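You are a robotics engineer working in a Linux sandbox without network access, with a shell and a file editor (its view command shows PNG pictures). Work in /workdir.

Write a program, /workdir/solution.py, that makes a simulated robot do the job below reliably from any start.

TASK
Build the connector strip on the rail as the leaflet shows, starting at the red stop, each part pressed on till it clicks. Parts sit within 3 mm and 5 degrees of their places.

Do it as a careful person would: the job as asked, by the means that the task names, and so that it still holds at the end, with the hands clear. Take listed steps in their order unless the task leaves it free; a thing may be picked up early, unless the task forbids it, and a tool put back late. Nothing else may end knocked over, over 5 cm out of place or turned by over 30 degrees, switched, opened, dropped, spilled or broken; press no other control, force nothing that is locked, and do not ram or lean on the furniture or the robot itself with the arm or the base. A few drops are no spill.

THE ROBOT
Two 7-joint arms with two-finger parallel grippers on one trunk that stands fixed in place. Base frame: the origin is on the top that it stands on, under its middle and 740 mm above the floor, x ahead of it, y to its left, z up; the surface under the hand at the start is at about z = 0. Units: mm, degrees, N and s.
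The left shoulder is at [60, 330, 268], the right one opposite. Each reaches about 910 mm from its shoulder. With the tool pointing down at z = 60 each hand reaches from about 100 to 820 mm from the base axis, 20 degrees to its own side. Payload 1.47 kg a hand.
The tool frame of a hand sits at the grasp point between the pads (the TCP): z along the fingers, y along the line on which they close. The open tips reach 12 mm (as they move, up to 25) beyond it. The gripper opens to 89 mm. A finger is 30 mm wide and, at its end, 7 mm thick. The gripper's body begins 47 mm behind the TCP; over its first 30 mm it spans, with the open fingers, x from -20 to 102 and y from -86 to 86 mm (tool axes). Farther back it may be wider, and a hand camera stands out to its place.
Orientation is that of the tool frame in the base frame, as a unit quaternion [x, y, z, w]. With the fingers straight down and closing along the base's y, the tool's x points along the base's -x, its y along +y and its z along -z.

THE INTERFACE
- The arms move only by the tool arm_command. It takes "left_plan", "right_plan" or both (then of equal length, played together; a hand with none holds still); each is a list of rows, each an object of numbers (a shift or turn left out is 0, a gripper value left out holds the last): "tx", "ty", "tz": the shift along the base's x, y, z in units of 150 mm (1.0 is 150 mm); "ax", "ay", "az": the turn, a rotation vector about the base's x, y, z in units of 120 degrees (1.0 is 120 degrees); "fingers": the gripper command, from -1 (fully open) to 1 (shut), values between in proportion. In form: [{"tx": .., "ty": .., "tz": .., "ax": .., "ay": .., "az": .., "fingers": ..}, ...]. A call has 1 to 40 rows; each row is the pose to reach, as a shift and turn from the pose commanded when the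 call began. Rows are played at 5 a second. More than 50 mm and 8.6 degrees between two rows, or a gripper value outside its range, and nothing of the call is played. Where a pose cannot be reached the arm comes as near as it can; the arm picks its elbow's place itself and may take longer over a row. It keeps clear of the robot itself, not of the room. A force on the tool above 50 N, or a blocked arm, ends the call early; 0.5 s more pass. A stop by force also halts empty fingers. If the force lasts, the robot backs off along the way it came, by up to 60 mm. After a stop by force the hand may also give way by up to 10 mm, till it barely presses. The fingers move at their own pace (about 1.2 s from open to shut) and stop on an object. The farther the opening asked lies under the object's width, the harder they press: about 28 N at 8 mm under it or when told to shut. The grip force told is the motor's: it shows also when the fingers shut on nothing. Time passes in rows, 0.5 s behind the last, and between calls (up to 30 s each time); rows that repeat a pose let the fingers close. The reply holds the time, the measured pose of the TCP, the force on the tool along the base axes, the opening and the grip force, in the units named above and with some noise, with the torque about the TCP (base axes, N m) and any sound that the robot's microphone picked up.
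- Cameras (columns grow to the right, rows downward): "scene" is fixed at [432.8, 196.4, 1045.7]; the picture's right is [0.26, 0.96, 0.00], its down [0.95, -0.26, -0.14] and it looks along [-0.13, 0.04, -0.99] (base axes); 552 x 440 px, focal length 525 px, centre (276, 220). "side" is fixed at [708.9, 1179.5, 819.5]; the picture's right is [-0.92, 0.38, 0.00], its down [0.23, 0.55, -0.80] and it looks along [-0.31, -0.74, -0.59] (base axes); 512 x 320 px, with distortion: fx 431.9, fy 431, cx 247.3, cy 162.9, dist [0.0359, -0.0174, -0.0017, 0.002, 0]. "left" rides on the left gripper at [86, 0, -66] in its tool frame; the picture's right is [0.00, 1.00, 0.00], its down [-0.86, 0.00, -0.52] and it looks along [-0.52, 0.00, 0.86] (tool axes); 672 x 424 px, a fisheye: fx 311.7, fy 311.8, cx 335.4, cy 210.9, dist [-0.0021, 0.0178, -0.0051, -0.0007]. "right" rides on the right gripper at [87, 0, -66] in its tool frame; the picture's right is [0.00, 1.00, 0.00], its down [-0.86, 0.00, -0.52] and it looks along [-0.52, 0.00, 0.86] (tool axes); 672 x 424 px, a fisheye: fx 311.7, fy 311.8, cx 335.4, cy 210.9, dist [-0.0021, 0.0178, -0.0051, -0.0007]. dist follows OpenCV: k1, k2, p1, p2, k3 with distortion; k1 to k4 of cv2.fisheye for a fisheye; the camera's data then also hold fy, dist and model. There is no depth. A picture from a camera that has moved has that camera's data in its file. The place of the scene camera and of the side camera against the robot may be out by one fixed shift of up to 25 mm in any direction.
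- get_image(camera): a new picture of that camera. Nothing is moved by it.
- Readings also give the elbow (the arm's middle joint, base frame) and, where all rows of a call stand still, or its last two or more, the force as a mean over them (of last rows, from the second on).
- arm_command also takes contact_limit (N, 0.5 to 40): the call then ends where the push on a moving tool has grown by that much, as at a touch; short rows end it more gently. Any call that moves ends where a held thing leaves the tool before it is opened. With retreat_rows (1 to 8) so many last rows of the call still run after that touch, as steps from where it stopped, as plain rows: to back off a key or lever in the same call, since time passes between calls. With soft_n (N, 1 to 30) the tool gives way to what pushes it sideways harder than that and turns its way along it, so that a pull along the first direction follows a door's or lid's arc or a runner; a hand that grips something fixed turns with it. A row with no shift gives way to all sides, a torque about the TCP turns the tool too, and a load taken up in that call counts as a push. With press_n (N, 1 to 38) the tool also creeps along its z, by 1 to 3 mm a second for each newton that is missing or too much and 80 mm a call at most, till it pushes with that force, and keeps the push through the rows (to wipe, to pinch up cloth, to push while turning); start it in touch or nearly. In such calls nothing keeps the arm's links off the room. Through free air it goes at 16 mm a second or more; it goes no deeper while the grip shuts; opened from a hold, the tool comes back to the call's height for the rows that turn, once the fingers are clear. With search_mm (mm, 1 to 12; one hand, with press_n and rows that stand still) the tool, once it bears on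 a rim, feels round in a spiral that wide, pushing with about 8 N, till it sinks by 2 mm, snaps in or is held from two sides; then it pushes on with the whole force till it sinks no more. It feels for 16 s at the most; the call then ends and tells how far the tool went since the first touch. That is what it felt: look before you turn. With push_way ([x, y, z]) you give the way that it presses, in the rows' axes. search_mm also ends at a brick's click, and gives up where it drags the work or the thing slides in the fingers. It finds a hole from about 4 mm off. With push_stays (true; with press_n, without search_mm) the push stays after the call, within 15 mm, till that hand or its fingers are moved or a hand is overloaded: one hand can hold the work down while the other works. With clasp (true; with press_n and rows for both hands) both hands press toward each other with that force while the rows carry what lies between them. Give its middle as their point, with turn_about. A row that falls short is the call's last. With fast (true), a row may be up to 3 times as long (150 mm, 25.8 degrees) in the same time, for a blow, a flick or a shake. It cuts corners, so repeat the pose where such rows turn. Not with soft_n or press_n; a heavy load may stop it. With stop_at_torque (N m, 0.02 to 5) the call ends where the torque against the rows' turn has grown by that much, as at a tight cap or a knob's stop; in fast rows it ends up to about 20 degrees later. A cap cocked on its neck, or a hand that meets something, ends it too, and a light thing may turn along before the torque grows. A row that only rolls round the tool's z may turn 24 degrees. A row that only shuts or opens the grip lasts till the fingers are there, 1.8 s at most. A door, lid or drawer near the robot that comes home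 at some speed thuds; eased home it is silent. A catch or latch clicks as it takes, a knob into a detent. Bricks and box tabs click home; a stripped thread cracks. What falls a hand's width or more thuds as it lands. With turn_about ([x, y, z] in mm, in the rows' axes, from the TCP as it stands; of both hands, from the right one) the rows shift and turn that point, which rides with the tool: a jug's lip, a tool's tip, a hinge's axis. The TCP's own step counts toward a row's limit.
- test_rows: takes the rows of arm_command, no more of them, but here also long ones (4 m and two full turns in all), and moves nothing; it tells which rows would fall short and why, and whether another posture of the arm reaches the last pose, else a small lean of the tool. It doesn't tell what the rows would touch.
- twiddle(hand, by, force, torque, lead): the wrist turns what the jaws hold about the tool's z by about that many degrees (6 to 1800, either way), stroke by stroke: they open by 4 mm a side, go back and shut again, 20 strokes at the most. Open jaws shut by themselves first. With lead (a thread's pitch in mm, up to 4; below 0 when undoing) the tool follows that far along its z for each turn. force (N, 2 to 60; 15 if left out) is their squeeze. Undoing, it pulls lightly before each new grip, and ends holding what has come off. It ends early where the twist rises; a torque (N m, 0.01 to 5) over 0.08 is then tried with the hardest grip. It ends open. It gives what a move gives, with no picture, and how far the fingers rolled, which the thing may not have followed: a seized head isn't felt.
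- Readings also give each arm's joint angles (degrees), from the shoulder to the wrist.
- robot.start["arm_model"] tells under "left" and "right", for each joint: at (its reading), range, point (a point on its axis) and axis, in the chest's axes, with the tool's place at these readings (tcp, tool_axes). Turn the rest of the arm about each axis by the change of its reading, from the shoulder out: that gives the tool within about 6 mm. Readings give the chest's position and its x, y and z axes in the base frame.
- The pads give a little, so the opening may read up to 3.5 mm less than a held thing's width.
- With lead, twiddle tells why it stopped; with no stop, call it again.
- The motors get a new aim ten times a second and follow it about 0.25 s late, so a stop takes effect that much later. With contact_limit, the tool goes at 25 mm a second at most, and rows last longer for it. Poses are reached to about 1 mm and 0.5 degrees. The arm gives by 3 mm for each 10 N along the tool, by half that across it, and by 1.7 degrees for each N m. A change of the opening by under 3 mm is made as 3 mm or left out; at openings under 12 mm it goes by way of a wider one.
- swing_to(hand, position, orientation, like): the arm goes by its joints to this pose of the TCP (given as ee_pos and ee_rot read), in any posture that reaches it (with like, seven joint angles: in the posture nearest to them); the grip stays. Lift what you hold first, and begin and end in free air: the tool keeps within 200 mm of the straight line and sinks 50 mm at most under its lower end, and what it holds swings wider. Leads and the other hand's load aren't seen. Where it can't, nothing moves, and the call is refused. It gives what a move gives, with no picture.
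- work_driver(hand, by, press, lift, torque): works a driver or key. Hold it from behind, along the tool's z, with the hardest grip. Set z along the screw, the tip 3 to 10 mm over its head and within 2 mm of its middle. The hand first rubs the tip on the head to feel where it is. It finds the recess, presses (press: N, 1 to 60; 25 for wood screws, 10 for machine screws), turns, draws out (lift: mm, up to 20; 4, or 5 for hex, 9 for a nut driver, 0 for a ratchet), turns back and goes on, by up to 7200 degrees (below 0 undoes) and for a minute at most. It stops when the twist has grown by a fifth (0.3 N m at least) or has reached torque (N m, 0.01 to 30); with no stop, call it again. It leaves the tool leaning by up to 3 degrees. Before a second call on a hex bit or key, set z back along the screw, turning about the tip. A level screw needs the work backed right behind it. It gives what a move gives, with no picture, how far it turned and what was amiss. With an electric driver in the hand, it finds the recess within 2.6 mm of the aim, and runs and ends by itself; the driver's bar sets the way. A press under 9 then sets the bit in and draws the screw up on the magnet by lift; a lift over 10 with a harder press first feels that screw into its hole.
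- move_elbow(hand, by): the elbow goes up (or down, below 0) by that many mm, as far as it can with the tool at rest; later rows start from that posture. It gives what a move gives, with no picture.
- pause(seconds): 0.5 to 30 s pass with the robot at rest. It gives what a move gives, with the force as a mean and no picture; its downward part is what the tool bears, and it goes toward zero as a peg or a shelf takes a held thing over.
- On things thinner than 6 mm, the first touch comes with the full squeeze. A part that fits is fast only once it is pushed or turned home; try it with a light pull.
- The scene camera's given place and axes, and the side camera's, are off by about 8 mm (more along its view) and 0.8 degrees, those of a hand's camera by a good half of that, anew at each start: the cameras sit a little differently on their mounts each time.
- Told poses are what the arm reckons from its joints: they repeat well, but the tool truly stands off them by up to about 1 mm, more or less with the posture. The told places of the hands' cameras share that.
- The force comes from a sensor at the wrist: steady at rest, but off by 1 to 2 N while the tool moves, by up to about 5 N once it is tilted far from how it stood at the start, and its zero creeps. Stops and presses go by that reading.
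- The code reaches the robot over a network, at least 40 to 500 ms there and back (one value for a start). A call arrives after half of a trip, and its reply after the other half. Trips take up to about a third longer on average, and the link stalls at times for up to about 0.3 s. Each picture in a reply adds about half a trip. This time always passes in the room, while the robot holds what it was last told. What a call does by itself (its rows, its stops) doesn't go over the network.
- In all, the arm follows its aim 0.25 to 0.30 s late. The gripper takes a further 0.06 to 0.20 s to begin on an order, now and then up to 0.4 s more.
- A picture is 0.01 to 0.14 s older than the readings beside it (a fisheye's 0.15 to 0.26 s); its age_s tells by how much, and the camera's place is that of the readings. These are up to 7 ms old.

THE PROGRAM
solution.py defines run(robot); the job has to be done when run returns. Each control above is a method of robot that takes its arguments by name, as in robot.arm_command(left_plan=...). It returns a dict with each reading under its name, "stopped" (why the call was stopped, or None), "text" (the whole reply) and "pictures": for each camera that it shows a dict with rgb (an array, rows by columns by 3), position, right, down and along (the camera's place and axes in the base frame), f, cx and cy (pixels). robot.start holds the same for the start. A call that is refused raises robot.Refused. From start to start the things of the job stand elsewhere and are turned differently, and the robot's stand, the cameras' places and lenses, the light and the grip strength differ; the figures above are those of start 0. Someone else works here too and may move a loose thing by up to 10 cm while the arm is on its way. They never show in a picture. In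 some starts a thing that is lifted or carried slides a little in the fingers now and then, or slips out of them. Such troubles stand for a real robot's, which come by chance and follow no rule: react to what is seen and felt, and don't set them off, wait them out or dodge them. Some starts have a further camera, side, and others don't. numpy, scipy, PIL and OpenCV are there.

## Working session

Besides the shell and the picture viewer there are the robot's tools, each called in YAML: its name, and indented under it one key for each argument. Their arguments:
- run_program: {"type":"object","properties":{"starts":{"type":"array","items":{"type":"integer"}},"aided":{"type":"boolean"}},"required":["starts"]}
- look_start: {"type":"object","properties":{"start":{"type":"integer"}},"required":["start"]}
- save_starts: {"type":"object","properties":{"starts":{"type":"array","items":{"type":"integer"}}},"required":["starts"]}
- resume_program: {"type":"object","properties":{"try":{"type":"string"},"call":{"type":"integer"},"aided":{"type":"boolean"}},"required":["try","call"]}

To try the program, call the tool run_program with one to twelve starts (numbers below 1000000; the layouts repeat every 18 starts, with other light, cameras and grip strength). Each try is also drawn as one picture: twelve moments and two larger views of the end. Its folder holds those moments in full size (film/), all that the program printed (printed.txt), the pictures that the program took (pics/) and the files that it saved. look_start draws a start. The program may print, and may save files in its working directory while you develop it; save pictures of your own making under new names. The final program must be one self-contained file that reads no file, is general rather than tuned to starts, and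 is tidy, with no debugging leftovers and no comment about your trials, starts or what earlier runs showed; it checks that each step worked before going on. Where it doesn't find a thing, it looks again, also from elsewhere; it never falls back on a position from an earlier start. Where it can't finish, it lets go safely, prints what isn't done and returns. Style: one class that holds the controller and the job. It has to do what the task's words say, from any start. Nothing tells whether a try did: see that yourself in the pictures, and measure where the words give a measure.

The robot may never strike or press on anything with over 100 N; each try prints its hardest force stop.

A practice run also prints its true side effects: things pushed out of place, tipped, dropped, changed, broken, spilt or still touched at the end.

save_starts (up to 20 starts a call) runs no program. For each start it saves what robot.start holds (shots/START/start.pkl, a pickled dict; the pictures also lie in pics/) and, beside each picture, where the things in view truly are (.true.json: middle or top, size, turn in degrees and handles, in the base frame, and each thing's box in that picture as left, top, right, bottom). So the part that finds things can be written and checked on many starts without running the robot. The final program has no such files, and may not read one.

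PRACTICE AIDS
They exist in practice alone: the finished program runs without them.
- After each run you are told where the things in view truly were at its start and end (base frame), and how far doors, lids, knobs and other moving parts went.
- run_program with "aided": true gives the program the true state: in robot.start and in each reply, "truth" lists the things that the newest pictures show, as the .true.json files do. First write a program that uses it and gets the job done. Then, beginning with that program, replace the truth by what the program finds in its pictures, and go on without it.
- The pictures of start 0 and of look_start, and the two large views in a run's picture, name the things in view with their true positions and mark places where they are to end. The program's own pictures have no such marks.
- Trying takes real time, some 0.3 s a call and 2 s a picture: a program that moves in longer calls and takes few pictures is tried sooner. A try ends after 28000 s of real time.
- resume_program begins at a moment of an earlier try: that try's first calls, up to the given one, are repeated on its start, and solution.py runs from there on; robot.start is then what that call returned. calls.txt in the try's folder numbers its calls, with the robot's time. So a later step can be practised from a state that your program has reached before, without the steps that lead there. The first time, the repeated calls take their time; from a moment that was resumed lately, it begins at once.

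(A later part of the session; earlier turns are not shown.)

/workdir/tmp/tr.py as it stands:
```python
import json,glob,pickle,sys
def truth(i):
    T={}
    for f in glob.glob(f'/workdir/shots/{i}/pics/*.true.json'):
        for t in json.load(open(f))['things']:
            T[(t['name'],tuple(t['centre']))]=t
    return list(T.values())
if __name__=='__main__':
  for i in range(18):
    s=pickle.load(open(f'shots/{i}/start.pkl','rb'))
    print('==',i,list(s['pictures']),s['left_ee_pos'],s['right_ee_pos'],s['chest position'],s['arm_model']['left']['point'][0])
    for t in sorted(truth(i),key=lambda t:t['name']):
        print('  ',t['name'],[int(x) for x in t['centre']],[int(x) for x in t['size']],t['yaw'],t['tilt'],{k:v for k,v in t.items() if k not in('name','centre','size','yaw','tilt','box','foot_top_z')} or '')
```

```bash
cd /workdir; python3 tmp/tr.py | tail -n +150; python3 -c "
import cv2,numpy as np
for i,c in [(14,'left'),(14,'right'),(1,'left'),(0,'right')]:
    im=cv2.imread(f'shots/{i}/pics/000_{c}.png')
    cv2.imwrite(f'tmp/u{i}{c}.png',cv2.resize(im,None,fx=2.4,fy=2.4,interpolation=cv2.INTER_CUBIC))
"
```

```text
== 10 ['scene', 'right', 'left', 'side'] [352.1, 387.0, 341.0] [390.4, 31.1, 300.1] [-0.1, 0.1, 268.3] [60.0, 330.0, 0.0]
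   earth terminal [421, 245, 8] [15, 54, 52] 95.0 90 
   earth terminal [-70, 83, 8] [15, 54, 52] -68.0 90 
   end clamp [335, 52, 6] [12, 50, 45] 0.0 90 
   end clamp [8, 145, 6] [12, 50, 45] 97.0 90 
   leaflet [496, -77, 133] [420, 193, 265] -125.0 0 
   marker tag [136, 49, 9] [11, 30, 30] -132.0 102 
   neutral terminal [413, 99, 8] [15, 54, 52] 121.0 90 
   neutral terminal [255, 30, 8] [15, 54, 52] 17.0 90 
   partition plate [197, -6, 34] [4, 56, 61] -135.0 0 
   phase terminal [486, 325, 8] [15, 54, 52] -67.0 90 
   phase terminal [217, 286, 8] [15, 54, 52] -146.0 90 
   phase terminal [285, 351, 8] [15, 54, 52] -96.0 90 
   plug-in bridge [118, 159, 4] [43, 8, 27] 156.0 90 
   plug-in bridge [341, 170, 4] [27, 8, 27] 48.0 90 
== 11 ['scene', 'right', 'left', 'side'] [463.0, 11.0, 264.4] [412.3, -339.7, 256.8] [-0.0, 0.1, 267.9] [60.0, 330.0, 0.0]
   earth terminal [120, -10, 8] [15, 54, 52] 93.0 90 
   earth terminal [2, -233, 8] [15, 54, 52] 0.0 90 
   end clamp [336, 95, 6] [12, 50, 45] 12.0 90 
   end clamp [66, -129, 6] [12, 50, 45] 23.0 90 
   leaflet [554, -2, 133] [420, 193, 265] -83.0 0 
   marker tag [228, -437, 6] [11, 30, 30] 168.0 90 
   neutral terminal [293, -57, 8] [15, 54, 52] 0.0 90 
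   neutral terminal [385, -117, 8] [15, 54, 52] -80.0 90 
   partition plate [293, -215, 34] [4, 56, 61] -90.0 0 
   phase terminal [174, 87, 8] [15, 54, 52] -77.0 90 
   phase terminal [288, 22, 8] [15, 54, 52] 104.0 90 
   phase terminal [348, 182, 8] [15, 54, 52] -115.0 90 
   plug-in bridge [277, -136, 4] [43, 8, 27] 101.0 90 
   plug-in bridge [113, -448, 4] [27, 8, 27] 128.0 90 
== 12 ['scene', 'right', 'left', 'side'] [405.9, 495.8, 278.1] [505.3, 18.4, 301.0] [-0.0, 0.1, 267.9] [60.0, 330.0, 0.0]
   earth terminal [32, 131, 8] [15, 54, 52] 140.0 90 
   earth terminal [289, -194, 8] [15, 54, 52] 94.0 90 
   end clamp [237, 374, 6] [12, 50, 45] -136.0 90 
   end clamp [143, -82, 6] [12, 50, 45] 88.0 90 
   leaflet [563, 148, 133] [420, 193, 265] -79.0 0 
   marker tag [375, -45, 6] [11, 30, 30] -65.0 90 
   neutral terminal [296, 294, 8] [15, 54, 52] -79.0 90 
   neutral terminal [384, 310, 8] [15, 54, 52] 86.0 90 
   partition plate [293, 85, 34] [4, 56, 61] -90.0 0 
   phase terminal [136, 442, 8] [15, 54, 52] -77.0 90 
   phase terminal [71, 222, 8] [15, 54, 52] 75.0 90 
   phase terminal [277, 519, 8] [15, 54, 52] -119.0 90 
   plug-in bridge [398, 86, 4] [43, 8, 27] -90.0 90 
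   plug-in bridge [160, 39, 4] [27, 8, 27] -167.0 90 
== 13 ['scene', 'right', 'left', 'side'] [414.9, 451.8, 311.0] [389.5, 42.4, 320.9] [0.1, 0.0, 268.1] [60.0, 330.0, 0.0]
   earth terminal [391, 383, 8] [15, 54, 52] -85.0 90 
   earth terminal [261, -218, 8] [15, 54, 52] 125.0 90 
   end clamp [265, 404, 6] [12, 50, 45] -93.0 90 
   end clamp [156, -43, 6] [12, 50, 45] -70.0 90 
   leaflet [535, 117, 133] [420, 193, 265] -87.0 0 
   marker tag [362, 215, 6] [11, 30, 30] 19.0 90 
   neutral terminal [374, 285, 8] [15, 54, 52] 177.0 90 
   neutral terminal [483, 402, 8] [15, 54, 52] 0.0 90 
   partition plate [293, 85, 34] [4, 56, 61] -90.0 0 
   phase terminal [290, 293, 8] [15, 54, 52] 138.0 90 
   phase terminal [142, 464, 8] [15, 54, 52] -172.0 90 
   phase terminal [284, 497, 8] [15, 54, 52] 164.0 90 
   plug-in bridge [158, 360, 4] [43, 8, 27] -83.0 90 
   plug-in bridge [217, -113, 4] [27, 8, 27] -126.0 90 
== 14 ['scene', 'right', 'left', 'side'] [384.8, 76.1, 345.2] [396.6, -238.6, 288.8] [0.1, 0.2, 268.0] [60.0, 330.0, 0.0]
   earth terminal [21, 190, 8] [15, 54, 52] -173.0 90 
   earth terminal [408, -436, 8] [15, 54, 52] -83.0 90 
   end clamp [369, -164, 6] [12, 50, 45] -157.0 90 
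   end clamp [374, -274, 6] [12, 50, 45] 25.0 90 
   leaflet [558, -132, 133] [420, 193, 265] -98.0 0 
   marker tag [241, -174, 9] [11, 30, 30] -7.0 104 
   neutral terminal [294, -25, 8] [15, 54, 52] -28.0 90 
   neutral terminal [166, 96, 8] [15, 54, 52] 134.0 90 
   partition plate [293, -215, 34] [4, 56, 61] -90.0 0 
   phase terminal [381, 54, 8] [15, 54, 52] 28.0 90 
   phase terminal [287, -109, 8] [15, 54, 52] -26.0 90 
   phase terminal [264, 255, 8] [15, 54, 52] 167.0 90 
   plug-in bridge [193, -284, 4] [43, 8, 27] -45.0 90 
   plug-in bridge [360, -372, 4] [27, 8, 27] 10.0 90 
== 15 ['scene', 'right', 'left', 'side'] [217.9, 698.0, 304.4] [549.3, -12.8, 267.2] [0.0, 0.2, 268.1] [60.0, 330.0, 0.0]
   earth terminal [447, 385, 8] [15, 54, 52] -169.0 90 
   earth terminal [128, -79, 26] [15, 54, 52] 62.0 0 
   end clamp [383, 83, 6] [12, 50, 45] -40.0 90 
   end clamp [90, 107, 6] [12, 50, 45] 67.0 90 
   leaflet [587, 17, 133] [420, 193, 265] -125.0 0 
   marker tag [195, -184, 6] [11, 30, 30] 154.0 90 
   neutral terminal [309, 146, 8] [15, 54, 52] -54.0 90 
   neutral terminal [570, 434, 8] [15, 54, 52] 88.0 90 
   partition plate [267, 65, 34] [4, 56, 61] -135.0 0 
   phase terminal [416, 228, 8] [15, 54, 52] 147.0 90 
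   phase terminal [447, 140, 8] [15, 54, 52] 143.0 90 
   phase terminal [545, 255, 8] [15, 54, 52] -159.0 90 
   plug-in bridge [371, 180, 4] [43, 8, 27] 134.0 90 
   plug-in bridge [157, 176, 7] [27, 8, 27] -160.0 105 
== 16 ['scene', 'right', 'left', 'side'] [365.9, 495.9, 359.6] [458.8, 59.6, 254.2] [0.0, 0.2, 268.0] [60.0, 330.0, 0.0]
   earth terminal [473, 128, 8] [15, 54, 52] -108.0 90 
   earth terminal [141, 103, 8] [15, 54, 52] 154.0 90 
   end clamp [631, 329, 6] [12, 50, 45] -129.0 90 
   end clamp [114, -118, 6] [12, 50, 45] -167.0 90 
   leaflet [569, 3, 133] [420, 193, 265] -136.0 0 
   marker tag [400, 221, 6] [11, 30, 30] -2.0 90 
   neutral terminal [371, 377, 8] [15, 54, 52] -68.0 90 
   neutral terminal [477, 245, 8] [15, 54, 52] 123.0 90 
   partition plate [267, 65, 34] [4, 56, 61] -135.0 0 
   phase terminal [433, 314, 8] [15, 54, 52] 119.0 90 
   phase terminal [507, 453, 8] [15, 54, 52] -19.0 90 
   phase terminal [277, 420, 8] [15, 54, 52] -62.0 90 
   plug-in bridge [396, 59, 4] [43, 8, 27] -77.0 90 
   plug-in bridge [237, 256, 7] [27, 8, 27] -87.0 105 
== 17 ['scene', 'right', 'left', 'side'] [400.4, 499.7, 286.6] [455.5, 82.0, 269.8] [-0.1, -0.2, 268.0] [60.0, 330.0, 0.0]
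   earth terminal [193, 493, 8] [15, 54, 52] -161.0 90 
   earth terminal [59, 166, 8] [15, 54, 52] 145.0 90 
   end clamp [371, 539, 6] [12, 50, 45] -109.0 90 
   end clamp [142, -91, 6] [12, 50, 45] -9.0 90 
   leaflet [549, 91, 133] [420, 193, 265] -81.0 0 
   marker tag [363, -126, 6] [11, 30, 30] 12.0 90 
   neutral terminal [382, 126, 8] [15, 54, 52] -12.0 90 
   neutral terminal [250, 410, 8] [15, 54, 52] -86.0 90 
   partition plate [293, 85, 34] [4, 56, 61] -90.0 0 
   phase terminal [356, 428, 8] [15, 54, 52] -53.0 90 
   phase terminal [40, 486, 8] [15, 54, 52] 113.0 90 
   phase terminal [308, 219, 8] [15, 54, 52] 149.0 90 
   plug-in bridge [332, 323, 4] [43, 8, 27] -127.0 90 
   plug-in bridge [137, 62, 4] [27, 8, 27] -37.0 90 
```

View /workdir/runs/002_start14/pics/000_scene.png

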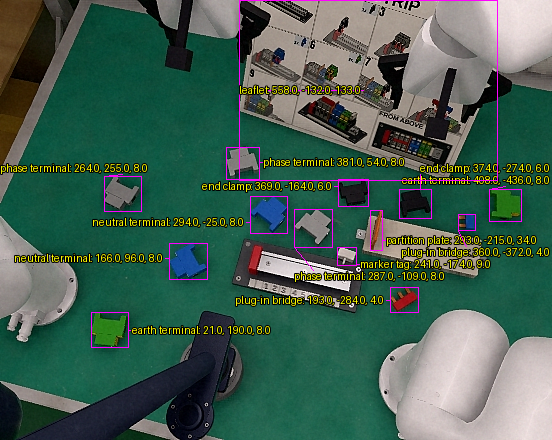

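View /workdir/tmp/u1left.png

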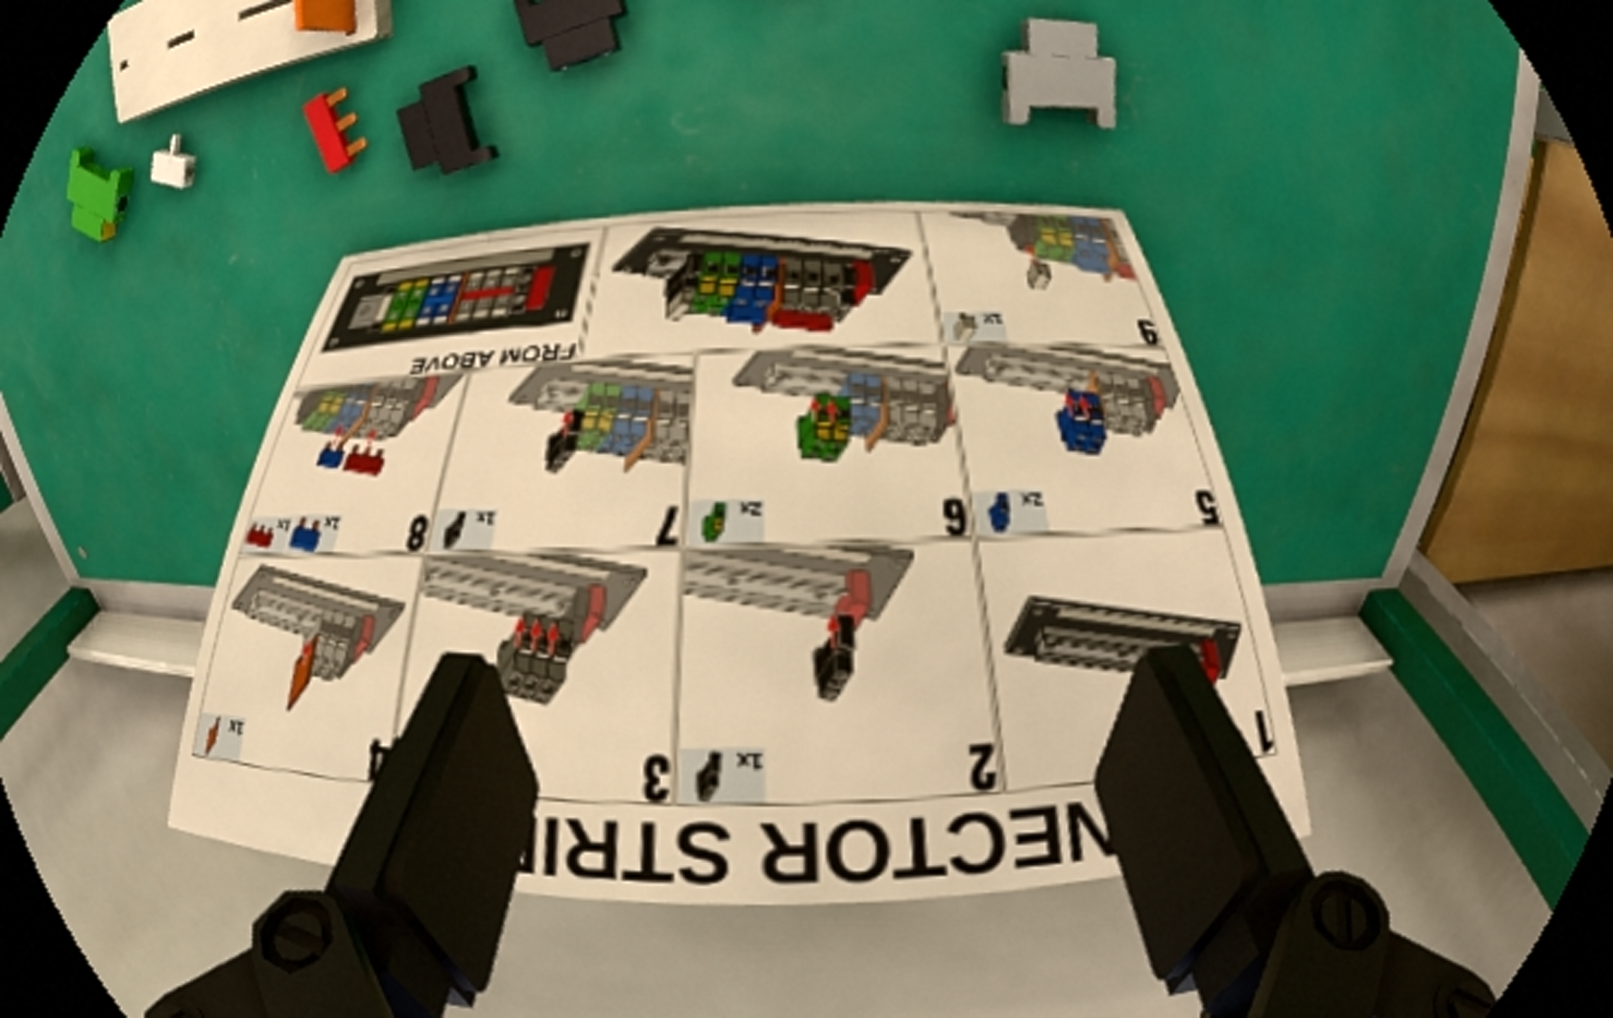

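```bash
cd /workdir; mkdir -p dev; cat > dev/ex.py <<'E'
import numpy as np, time
from scipy.spatial.transform import Rotation as Rot
def frame(z, y):
    z=np.array(z,float); z/=np.linalg.norm(z); y=np.array(y,float); y-=z*(y@z); y/=np.linalg.norm(y)
    return np.column_stack([np.cross(y,z),y,z])
def down(yaw=0,tilt=0):
    """camera on the side opposite to heading yaw; tilt>0 raises the camera (fingers point to the camera side)"""
    R=Rot.from_euler('z',yaw,degrees=True).as_matrix()@np.diag([-1.,1,-1])
    return R@Rot.from_euler('y',tilt,degrees=True).as_matrix()
class Ex:
    def __init__(s,robot):
        s.r=robot; s.last=robot.start; s.cmd={}
        for h in('left','right'): s.sync(h)
    def pose(s,h):
        return np.array(s.last[h+'_ee_pos'],float),Rot.from_quat(s.last[h+'_ee_rot']).as_matrix()
    def sync(s,h): s.cmd[h]=s.pose(h)
    def rows(s,h,p,R,step=45,ang=8,f=None,hold=0):
        p0,R0=s.cmd[h]; d=np.array(p,float)-p0; rv=Rot.from_matrix(R@R0.T).as_rotvec(degrees=True)
        n=max(1,int(np.ceil(max(np.linalg.norm(d)/step,np.linalg.norm(rv)/ang))))
        rows=[]
        for i in list(range(1,n+1))+[n]*hold:
            a=d*i/n/150; b=rv*i/n/120
            r=dict(tx=a[0],ty=a[1],tz=a[2],ax=b[0],ay=b[1],az=b[2])
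            if f is not None: r['fingers']=f
            rows.append({k:float(v) for k,v in r.items()})
        return rows
    def go(s,h,p,R=None,step=45,f=None,hold=0,quiet=False,**kw):
        if R is None: R=s.cmd[h][1]
        rows=s.rows(h,p,R,step=step,f=f,hold=hold)
        s.last=s.r.arm_command(**{h+'_plan':rows},**kw)
        if s.last['stopped'] or kw: s.sync(h)
        else: s.cmd[h]=(np.array(p,float),R)
        q,Q=s.pose(h)
        if not quiet: print('go',h,np.round(p,1),'->',q,'ang err %.2f'%np.degrees(Rot.from_matrix(Q@R.T).magnitude()),'F',s.last[h+'_wrist_force'],'T',s.last[h+'_torque'],'op',s.last[h+'_opening'],'t',s.last['time_s'],s.last['stopped'] or '',[l for l in s.last['text'].split('\n') if not l.startswith(('left_','right_','chest','time_s'))])
        return s.last
    def grip(s,h,mm):
        return s.go(h,*s.cmd[h],f=float(np.clip(1-2*mm/88.8,-1,1)))
    def pic(s,c):
        r=s.r.get_image(camera=c); s.last=r if 'left_ee_pos' in r else s.last
        return r['pictures'][c]
    def look(s,h,target,dist,yaw,pitch):
        """camera looks at target from dist; pitch = angle of view from straight down, toward heading yaw"""
        R=down(yaw,31.2-pitch)
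        al=R@np.array([-.518,0,.855])
        c=np.array(target,float)-al*dist
        s.go(h,c-R@np.array([86,0,-66.]),R,hold=1)
        return s.pic(h)
E
cat > solution.py <<'E'
import sys; sys.path.insert(0,'/workdir/dev')
from ex import *
def run(robot):
    e=Ex(robot)
    print([m for m in dir(robot) if not m.startswith('_')])
    r=e.go('left',[380,9,330]); print(r.keys()); print(r['text']); print(r['pictures'].keys())
    print(robot.test_rows(left_plan=[{'tx':6.0}]))
    e.go('right',[300,-450,330])
    e.look('left',[540,-34,133],260,0,50)
    e.look('left',[500,-140,60],170,0,45)
    e.look('left',[490,-30,60],170,0,45)
    e.look('left',[490,80,60],170,0,45)
    e.look('left',[225,-75,10],250,0,0)
    e.look('left',[225,-75,10],170,0,0)
    e.look('left',[225,-75,10],190,-90,20)
    e.look('left',[362,132,8],150,-90,0)
    e.look('left',[288,4,8],150,-90,0)
    e.look('left',[187,138,8],150,-90,0)
    e.look('left',[263,-142,8],160,0,0)
    print(e.r.get_image(camera='scene').keys())
E
```

```text
(no output)
```

run_program:
  starts: [1]
  aided: true

```text
start 1: the program ran to its end; ended at 24 s after 26 calls; force stops 0; side effects: none; picture: runs/003_start1/film.png
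truly, at the start (base frame, mm): end clamp middle [380.0, -171.0, 6.0], turned -80.0 degrees; phase terminal middle [362.0, 132.0, 8.0], turned -177.0 degrees; phase terminal middle [288.0, 4.0, 8.0], turned 129.0 degrees; phase terminal middle [185.0, 231.0, 8.0], turned 136.0 degrees; partition plate middle [293.0, -215.0, 34.0], turned -90.0 degrees; neutral terminal middle [92.0, -445.0, 8.0], turned -119.0 degrees; neutral terminal middle [105.0, 3.0, 8.0], turned -10.0 degrees; earth terminal middle [187.0, 138.0, 8.0], turned 61.0 degrees; earth terminal middle [366.0, -446.0, 8.0], turned -31.0 degrees; end clamp middle [335.0, -99.0, 6.0], turned 13.0 degrees; plug-in bridge middle [369.0, -238.0, 4.0], turned 17.0 degrees; plug-in bridge middle [263.0, -142.0, 4.0], turned -142.0 degrees; marker tag middle [360.0, -365.0, 6.0], turned 158.0 degrees; leaflet middle [532.0, -34.0, 133.0], turned -88.0 degrees
truly, at the end (base frame, mm): end clamp middle [380.0, -171.0, 6.0], turned -80.0 degrees; phase terminal middle [362.0, 132.0, 8.0], turned -177.0 degrees; phase terminal middle [288.0, 4.0, 8.0], turned 129.0 degrees; phase terminal middle [185.0, 231.0, 8.0], turned 136.0 degrees; partition plate middle [293.0, -215.0, 34.0], turned -90.0 degrees; neutral terminal middle [92.0, -445.0, 8.0], turned -119.0 degrees; neutral terminal middle [105.0, 3.0, 8.0], turned -10.0 degrees; earth terminal middle [187.0, 138.0, 8.0], turned 61.0 degrees; earth terminal middle [366.0, -446.0, 8.0], turned -31.0 degrees; end clamp middle [335.0, -99.0, 6.0], turned 13.0 degrees; plug-in bridge middle [369.0, -238.0, 4.0], turned 17.0 degrees; plug-in bridge middle [263.0, -142.0, 4.0], turned -142.0 degrees; marker tag middle [360.0, -365.0, 6.0], turned 158.0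 degrees; leaflet middle [532.0, -34.0, 133.0], turned -88.0 degrees
foot_top_z': [0.0, 11.0]}, {'name': 'leaflet', 'centre': [532.0, -34.0, 133.0], 'size': [420.0, 193.0, 265.0], 'yaw': -88.0, 'tilt': 0, 'foot_top_z': [0.0, 265.0]}], 'pictures': {}}
go right [ 300 -450  330] -> [ 299.  -449.6  329.3] ang err 0.36 F [0.2, 0.3, 0.2] T [-0.04, 0.03, 0.0] op 88.9 t 2.6  ["right joints allow a turn about the tool's z of: [360.0, -60.0]"]
go left [443.5 -34.  265.3] -> [443.2 -34.5 265.7] ang err 0.44 F [0.0, 0.1, 0.1] T [-0.02, 0.01, 0.0] op 88.9 t 4.0  ["left joints allow a turn about the tool's z of: [50.0, -290.0]"]
go left [ 479.1 -140.   136.6] -> [ 478.8 -140.   136.7] ang err 0.02 F [0.0, 0.1, 0.1] T [-0.02, 0.01, -0.01] op 88.9 t 5.8  ["left joints allow a turn about the tool's z of: [70.0, -330.0]"]
go left [469.1 -30.  136.6] -> [469.1 -29.7 136.6] ang err 0.09 F [0.0, 0.0, -0.1] T [0.0, -0.01, 0.0] op 88.9 t 7.3  ["left joints allow a turn about the tool's z of: [60.0, -350.0]"]
go left [469.1  80.  136.6] -> [469.1  80.7 136.6] ang err 0.02 F [0.2, 0.0, -0.1] T [-0.01, 0.02, 0.0] op 88.9 t 8.7  ["left joints allow a turn about the tool's z of: [40.0, -310.0]"]
go left [264.3 -75.  158.9] -> [264.3 -74.8 159.1] ang err 0.15 F [0.4, -0.2, 0.0] T [0.02, 0.05, -0.02] op 88.9 t 10.8  ["left joints allow a turn about the tool's z of: [40.0, -310.0]"]
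go left [264.3 -75.   78.9] -> [264.5 -74.5  78.7] ang err 0.15 F [0.0, -0.2, 0.2] T [0.02, -0.02, -0.02] op 88.9 t 12.1  ["left joints allow a turn about the tool's z of: [90.0, -330.0]"]
go left [225.  -81.6 107. ] -> [225.  -80.8 106.6] ang err 0.27 F [0.2, -0.2, -0.2] T [0.03, 0.04, 0.01] op 88.9 t 15.4  ["left joints allow a turn about the tool's z of: [10.0, -360.0]"]
go left [362.   92.7  56.9] -> [362.   93.   56.5] ang err 0.23 F [0.0, -0.1, -0.1] T [0.02, 0.0, 0.0] op 88.9 t 17.4  ["left joints allow a turn about the tool's z of: [0.0, -360.0]"]
go left [288.  -35.3  56.9] -> [287.3 -35.4  57. ] ang err 0.30 F [0.2, -0.1, -0.2] T [0.02, 0.02, 0.01] op 88.9 t 19.2  ["left joints allow a turn about the tool's z of: [10.0, -360.0]"]
go left [187.   98.7  56.9] -> [186.4  99.   56.4] ang err 0.21 F [0.1, 0.1, -0.1] T [-0.02, 0.01, 0.01] op 88.9 t 20.9  ["left joints allow a turn about the tool's z of: [30.0, -360.0]"]
go left [ 302.3 -142.    66.9] -> [ 302.7 -141.8   66.8] ang err 0.28 F [0.1, -0.2, -0.2] T [0.02, 0.04, -0.01] op 88.9 t 24.2  ["left joints allow a turn about the tool's z of: [90.0, -310.0]"]
dict_keys(['stopped', 'text', 'taken', 'truth', 'pictures'])
```

```bash
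cd /workdir; ls runs/003_start1 runs/003_start1/pics; head -c 3000 runs/003_start1/printed.txt; cat runs/003_start1/calls.txt | head -8
```

```text
runs/003_start1:
calls.txt
film
film.png
pics
printed.txt
solution.py

runs/003_start1/pics:
000_left.json
000_left.png
000_right.json
000_right.png
000_scene.json
000_scene.png
000_side.json
000_side.png
005_left.json
005_left.png
008_left.json
008_left.png
010_left.json
010_left.png
012_left.json
012_left.png
015_left.json
015_left.png
017_left.json
017_left.png
019_left.json
019_left.png
022_left.json
022_left.png
024_left.json
024_left.png
026_left.json
026_left.png
029_left.json
029_left.png
030_scene.json
030_scene.png
['Refused', 'start']
go left [380   9 330] -> [379.9   9.4 329.8] ang err 0.11 F [0.1, -0.1, 0.1] T [0.01, 0.01, 0.0] op 88.9 t 1.1  ["left joints allow a turn about the tool's z of: [40.0, -310.0]"]
dict_keys(['stopped', 'text', 'time_s', 'left_ee_pos', 'left_ee_rot', 'left_wrist_force', 'left_torque', 'left_opening', 'left_gripper_force', 'left_joint angles', 'left_elbow', 'right_ee_pos', 'right_ee_rot', 'right_wrist_force', 'right_torque', 'right_opening', 'right_gripper_force', 'right_joint angles', 'right_elbow', "left joints allow a turn about the tool's z of", 'chest position', 'chest axes', 'truth', 'pictures'])
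time_s: 1.1
left_ee_pos: [379.9, 9.4, 329.8]
left_ee_rot: [0.0, 1.0, 0.0, 0.001]
left_wrist_force: [0.1, -0.1, 0.1]
left_torque: [0.01, 0.01, 0.0]
left_opening: 88.9
left_gripper_force: 0.1
left_joint angles: [30.1, -5.3, 14.2, 105.9, 1.3, 79.2, -136.0]
left_elbow: [74.0, 306.9, 564.0]
right_ee_pos: [361.6, -288.8, 325.8]
right_ee_rot: [0.0, 1.0, -0.001, -0.001]
right_wrist_force: [0.1, 0.1, 0.1]
right_torque: [-0.01, 0.01, 0.0]
right_opening: 88.9
right_gripper_force: 0.0
right_joint angles: [69.7, -50.3, -39.2, 129.4, -29.1, 93.2, -139.5]
right_elbow: [22.0, -528.0, 487.0]
left joints allow a turn about the tool's z of: [40.0, -310.0]
chest position: [0.3, -0.0, 268.0]
chest axes: [[1.0, 0.0, 0.0], [0.0, 1.0, 0.0], [0.0, 0.0, 1.0]]
dict_keys([])
{'stopped': None, 'text': 'left hand would fall short: row 1 (row 1: the arm is stretched; short by 658.0 mm and 0.0 degrees; no clear posture reaches the last pose from here)', 'left hand would fall short': 'row 1 (row 1: the arm is stretched; short by 658.0 mm and 0.0 degrees; no clear posture reaches the last pose from here)', 'truth': [{'name': 'end clamp', 'centre': [380.0, -171.0, 6.0], 'size': [12.0, 50.0, 45.0], 'yaw': -80.0, 'tilt': 90, 'foot_top_z': [0.0, 12.0]}, {'name': 'phase terminal', 'centre': [362.0, 132.0, 8.0], 'size': [15.0, 54.0, 52.0], 'yaw': -177.0, 'tilt': 90, 'foot_top_z': [0.0, 15.0]}, {'name': 'phase terminal', 'centre': [288.0, 4.0, 8.0], 'size': [15.0, 54.0, 52.0], 'yaw': 129.0, 'tilt': 90, 'foot_top_z': [0.0, 15.0]}, {'name': 'phase terminal', 'centre': [185.0, 231.0, 8.0], 'size': [15.0, 54.0, 52.0], 'yaw': 136.0, 'tilt': 90, 'foot_top_z': [0.0, 15.0]}, {'name': 'partition plate', 'centre': [293.0, -215.0, 34.0], 'size': [4.0, 56.0, 61.0], 'yaw': -90.0, 'tilt': 0, 'foot_top_z': [3.0, 64.0]}, {'name':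 'neutral terminal', 'centre': [92.0, -445.0, 8.0], 'size': [15.0, 54.0, 52.0], 'yaw': -119.0, 'tilt': 90, 'foot_top_z': [0.0, 15.0]}, {'name': 'neutral terminal', 'centre': [105.0, 3.0, 8.0], 'size': [15.0, 54.0, 52.0], 'yaw': -10.0, 'tilt': 90, 'foot_top_z': [0.0, 15.0]}, {'name': 'earth terminal', 'centre': [187.0, 138.0, 8.0], 'size': [15.0, 54.0, 52.0], 'yaw': 61.0, 'tilt': 90, 'foot_top_z': [0.0, 15.0]}, {'name': 'earth terminal', 'centre': [366.0, -446.0, 8.0], 'size': [15.0, 54.0, 52.0], 'yaw': -31.0, 'tilt': 90, 'foot_top_z': [0.0, 15.0]}, {'name': 'end1 1.1 s arm_command
2 1.2 s test_rows
3 2.6 s arm_command
4 4.0 s arm_command
5 4.0 s get_image
6 5.8 s arm_command
7 5.8 s get_image
8 7.3 s arm_command
```

```bash
cd /workdir; cat > dev/mont.py <<'E'
import cv2,numpy as np,sys
def mont(files,out,cols=2,scale=1.0,rot=False,crop=None):
    ims=[]
    for f in files:
        im=cv2.imread(f) if isinstance(f,str) else f
        if crop: im=im[crop[1]:crop[3],crop[0]:crop[2]]
        if rot: im=im[::-1,::-1].copy()
        im=cv2.resize(im,None,fx=scale,fy=scale,interpolation=cv2.INTER_CUBIC if scale>1 else cv2.INTER_AREA)
        if isinstance(f,str): cv2.putText(im,f.split('/')[-1][:-4],(3,14),0,.5,(0,255,255),1)
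        ims.append(im)
    H=max(i.shape[0] for i in ims);W=max(i.shape[1] for i in ims)
    ims=[cv2.copyMakeBorder(i,0,H-i.shape[0],0,W-i.shape[1],0) for i in ims]
    while len(ims)%cols: ims.append(np.zeros_like(ims[0]))
    cv2.imwrite(out,np.vstack([np.hstack(ims[i:i+cols]) for i in range(0,len(ims),cols)]))
E
python3 -c "
import sys; sys.path.insert(0,'dev')
from mont import *
p='runs/003_start1/pics/%03d_left.png'
mont([p%i for i in(5,8,10,12)],'tmp/a.png',2,1.4,rot=True)
mont([p%i for i in(15,17,19,29)],'tmp/b.png',2,1.4)
mont([p%i for i in(22,24,26,29)],'tmp/c.png',2,3,crop=(200,100,470,320))
"
```

```text
(no output)
```

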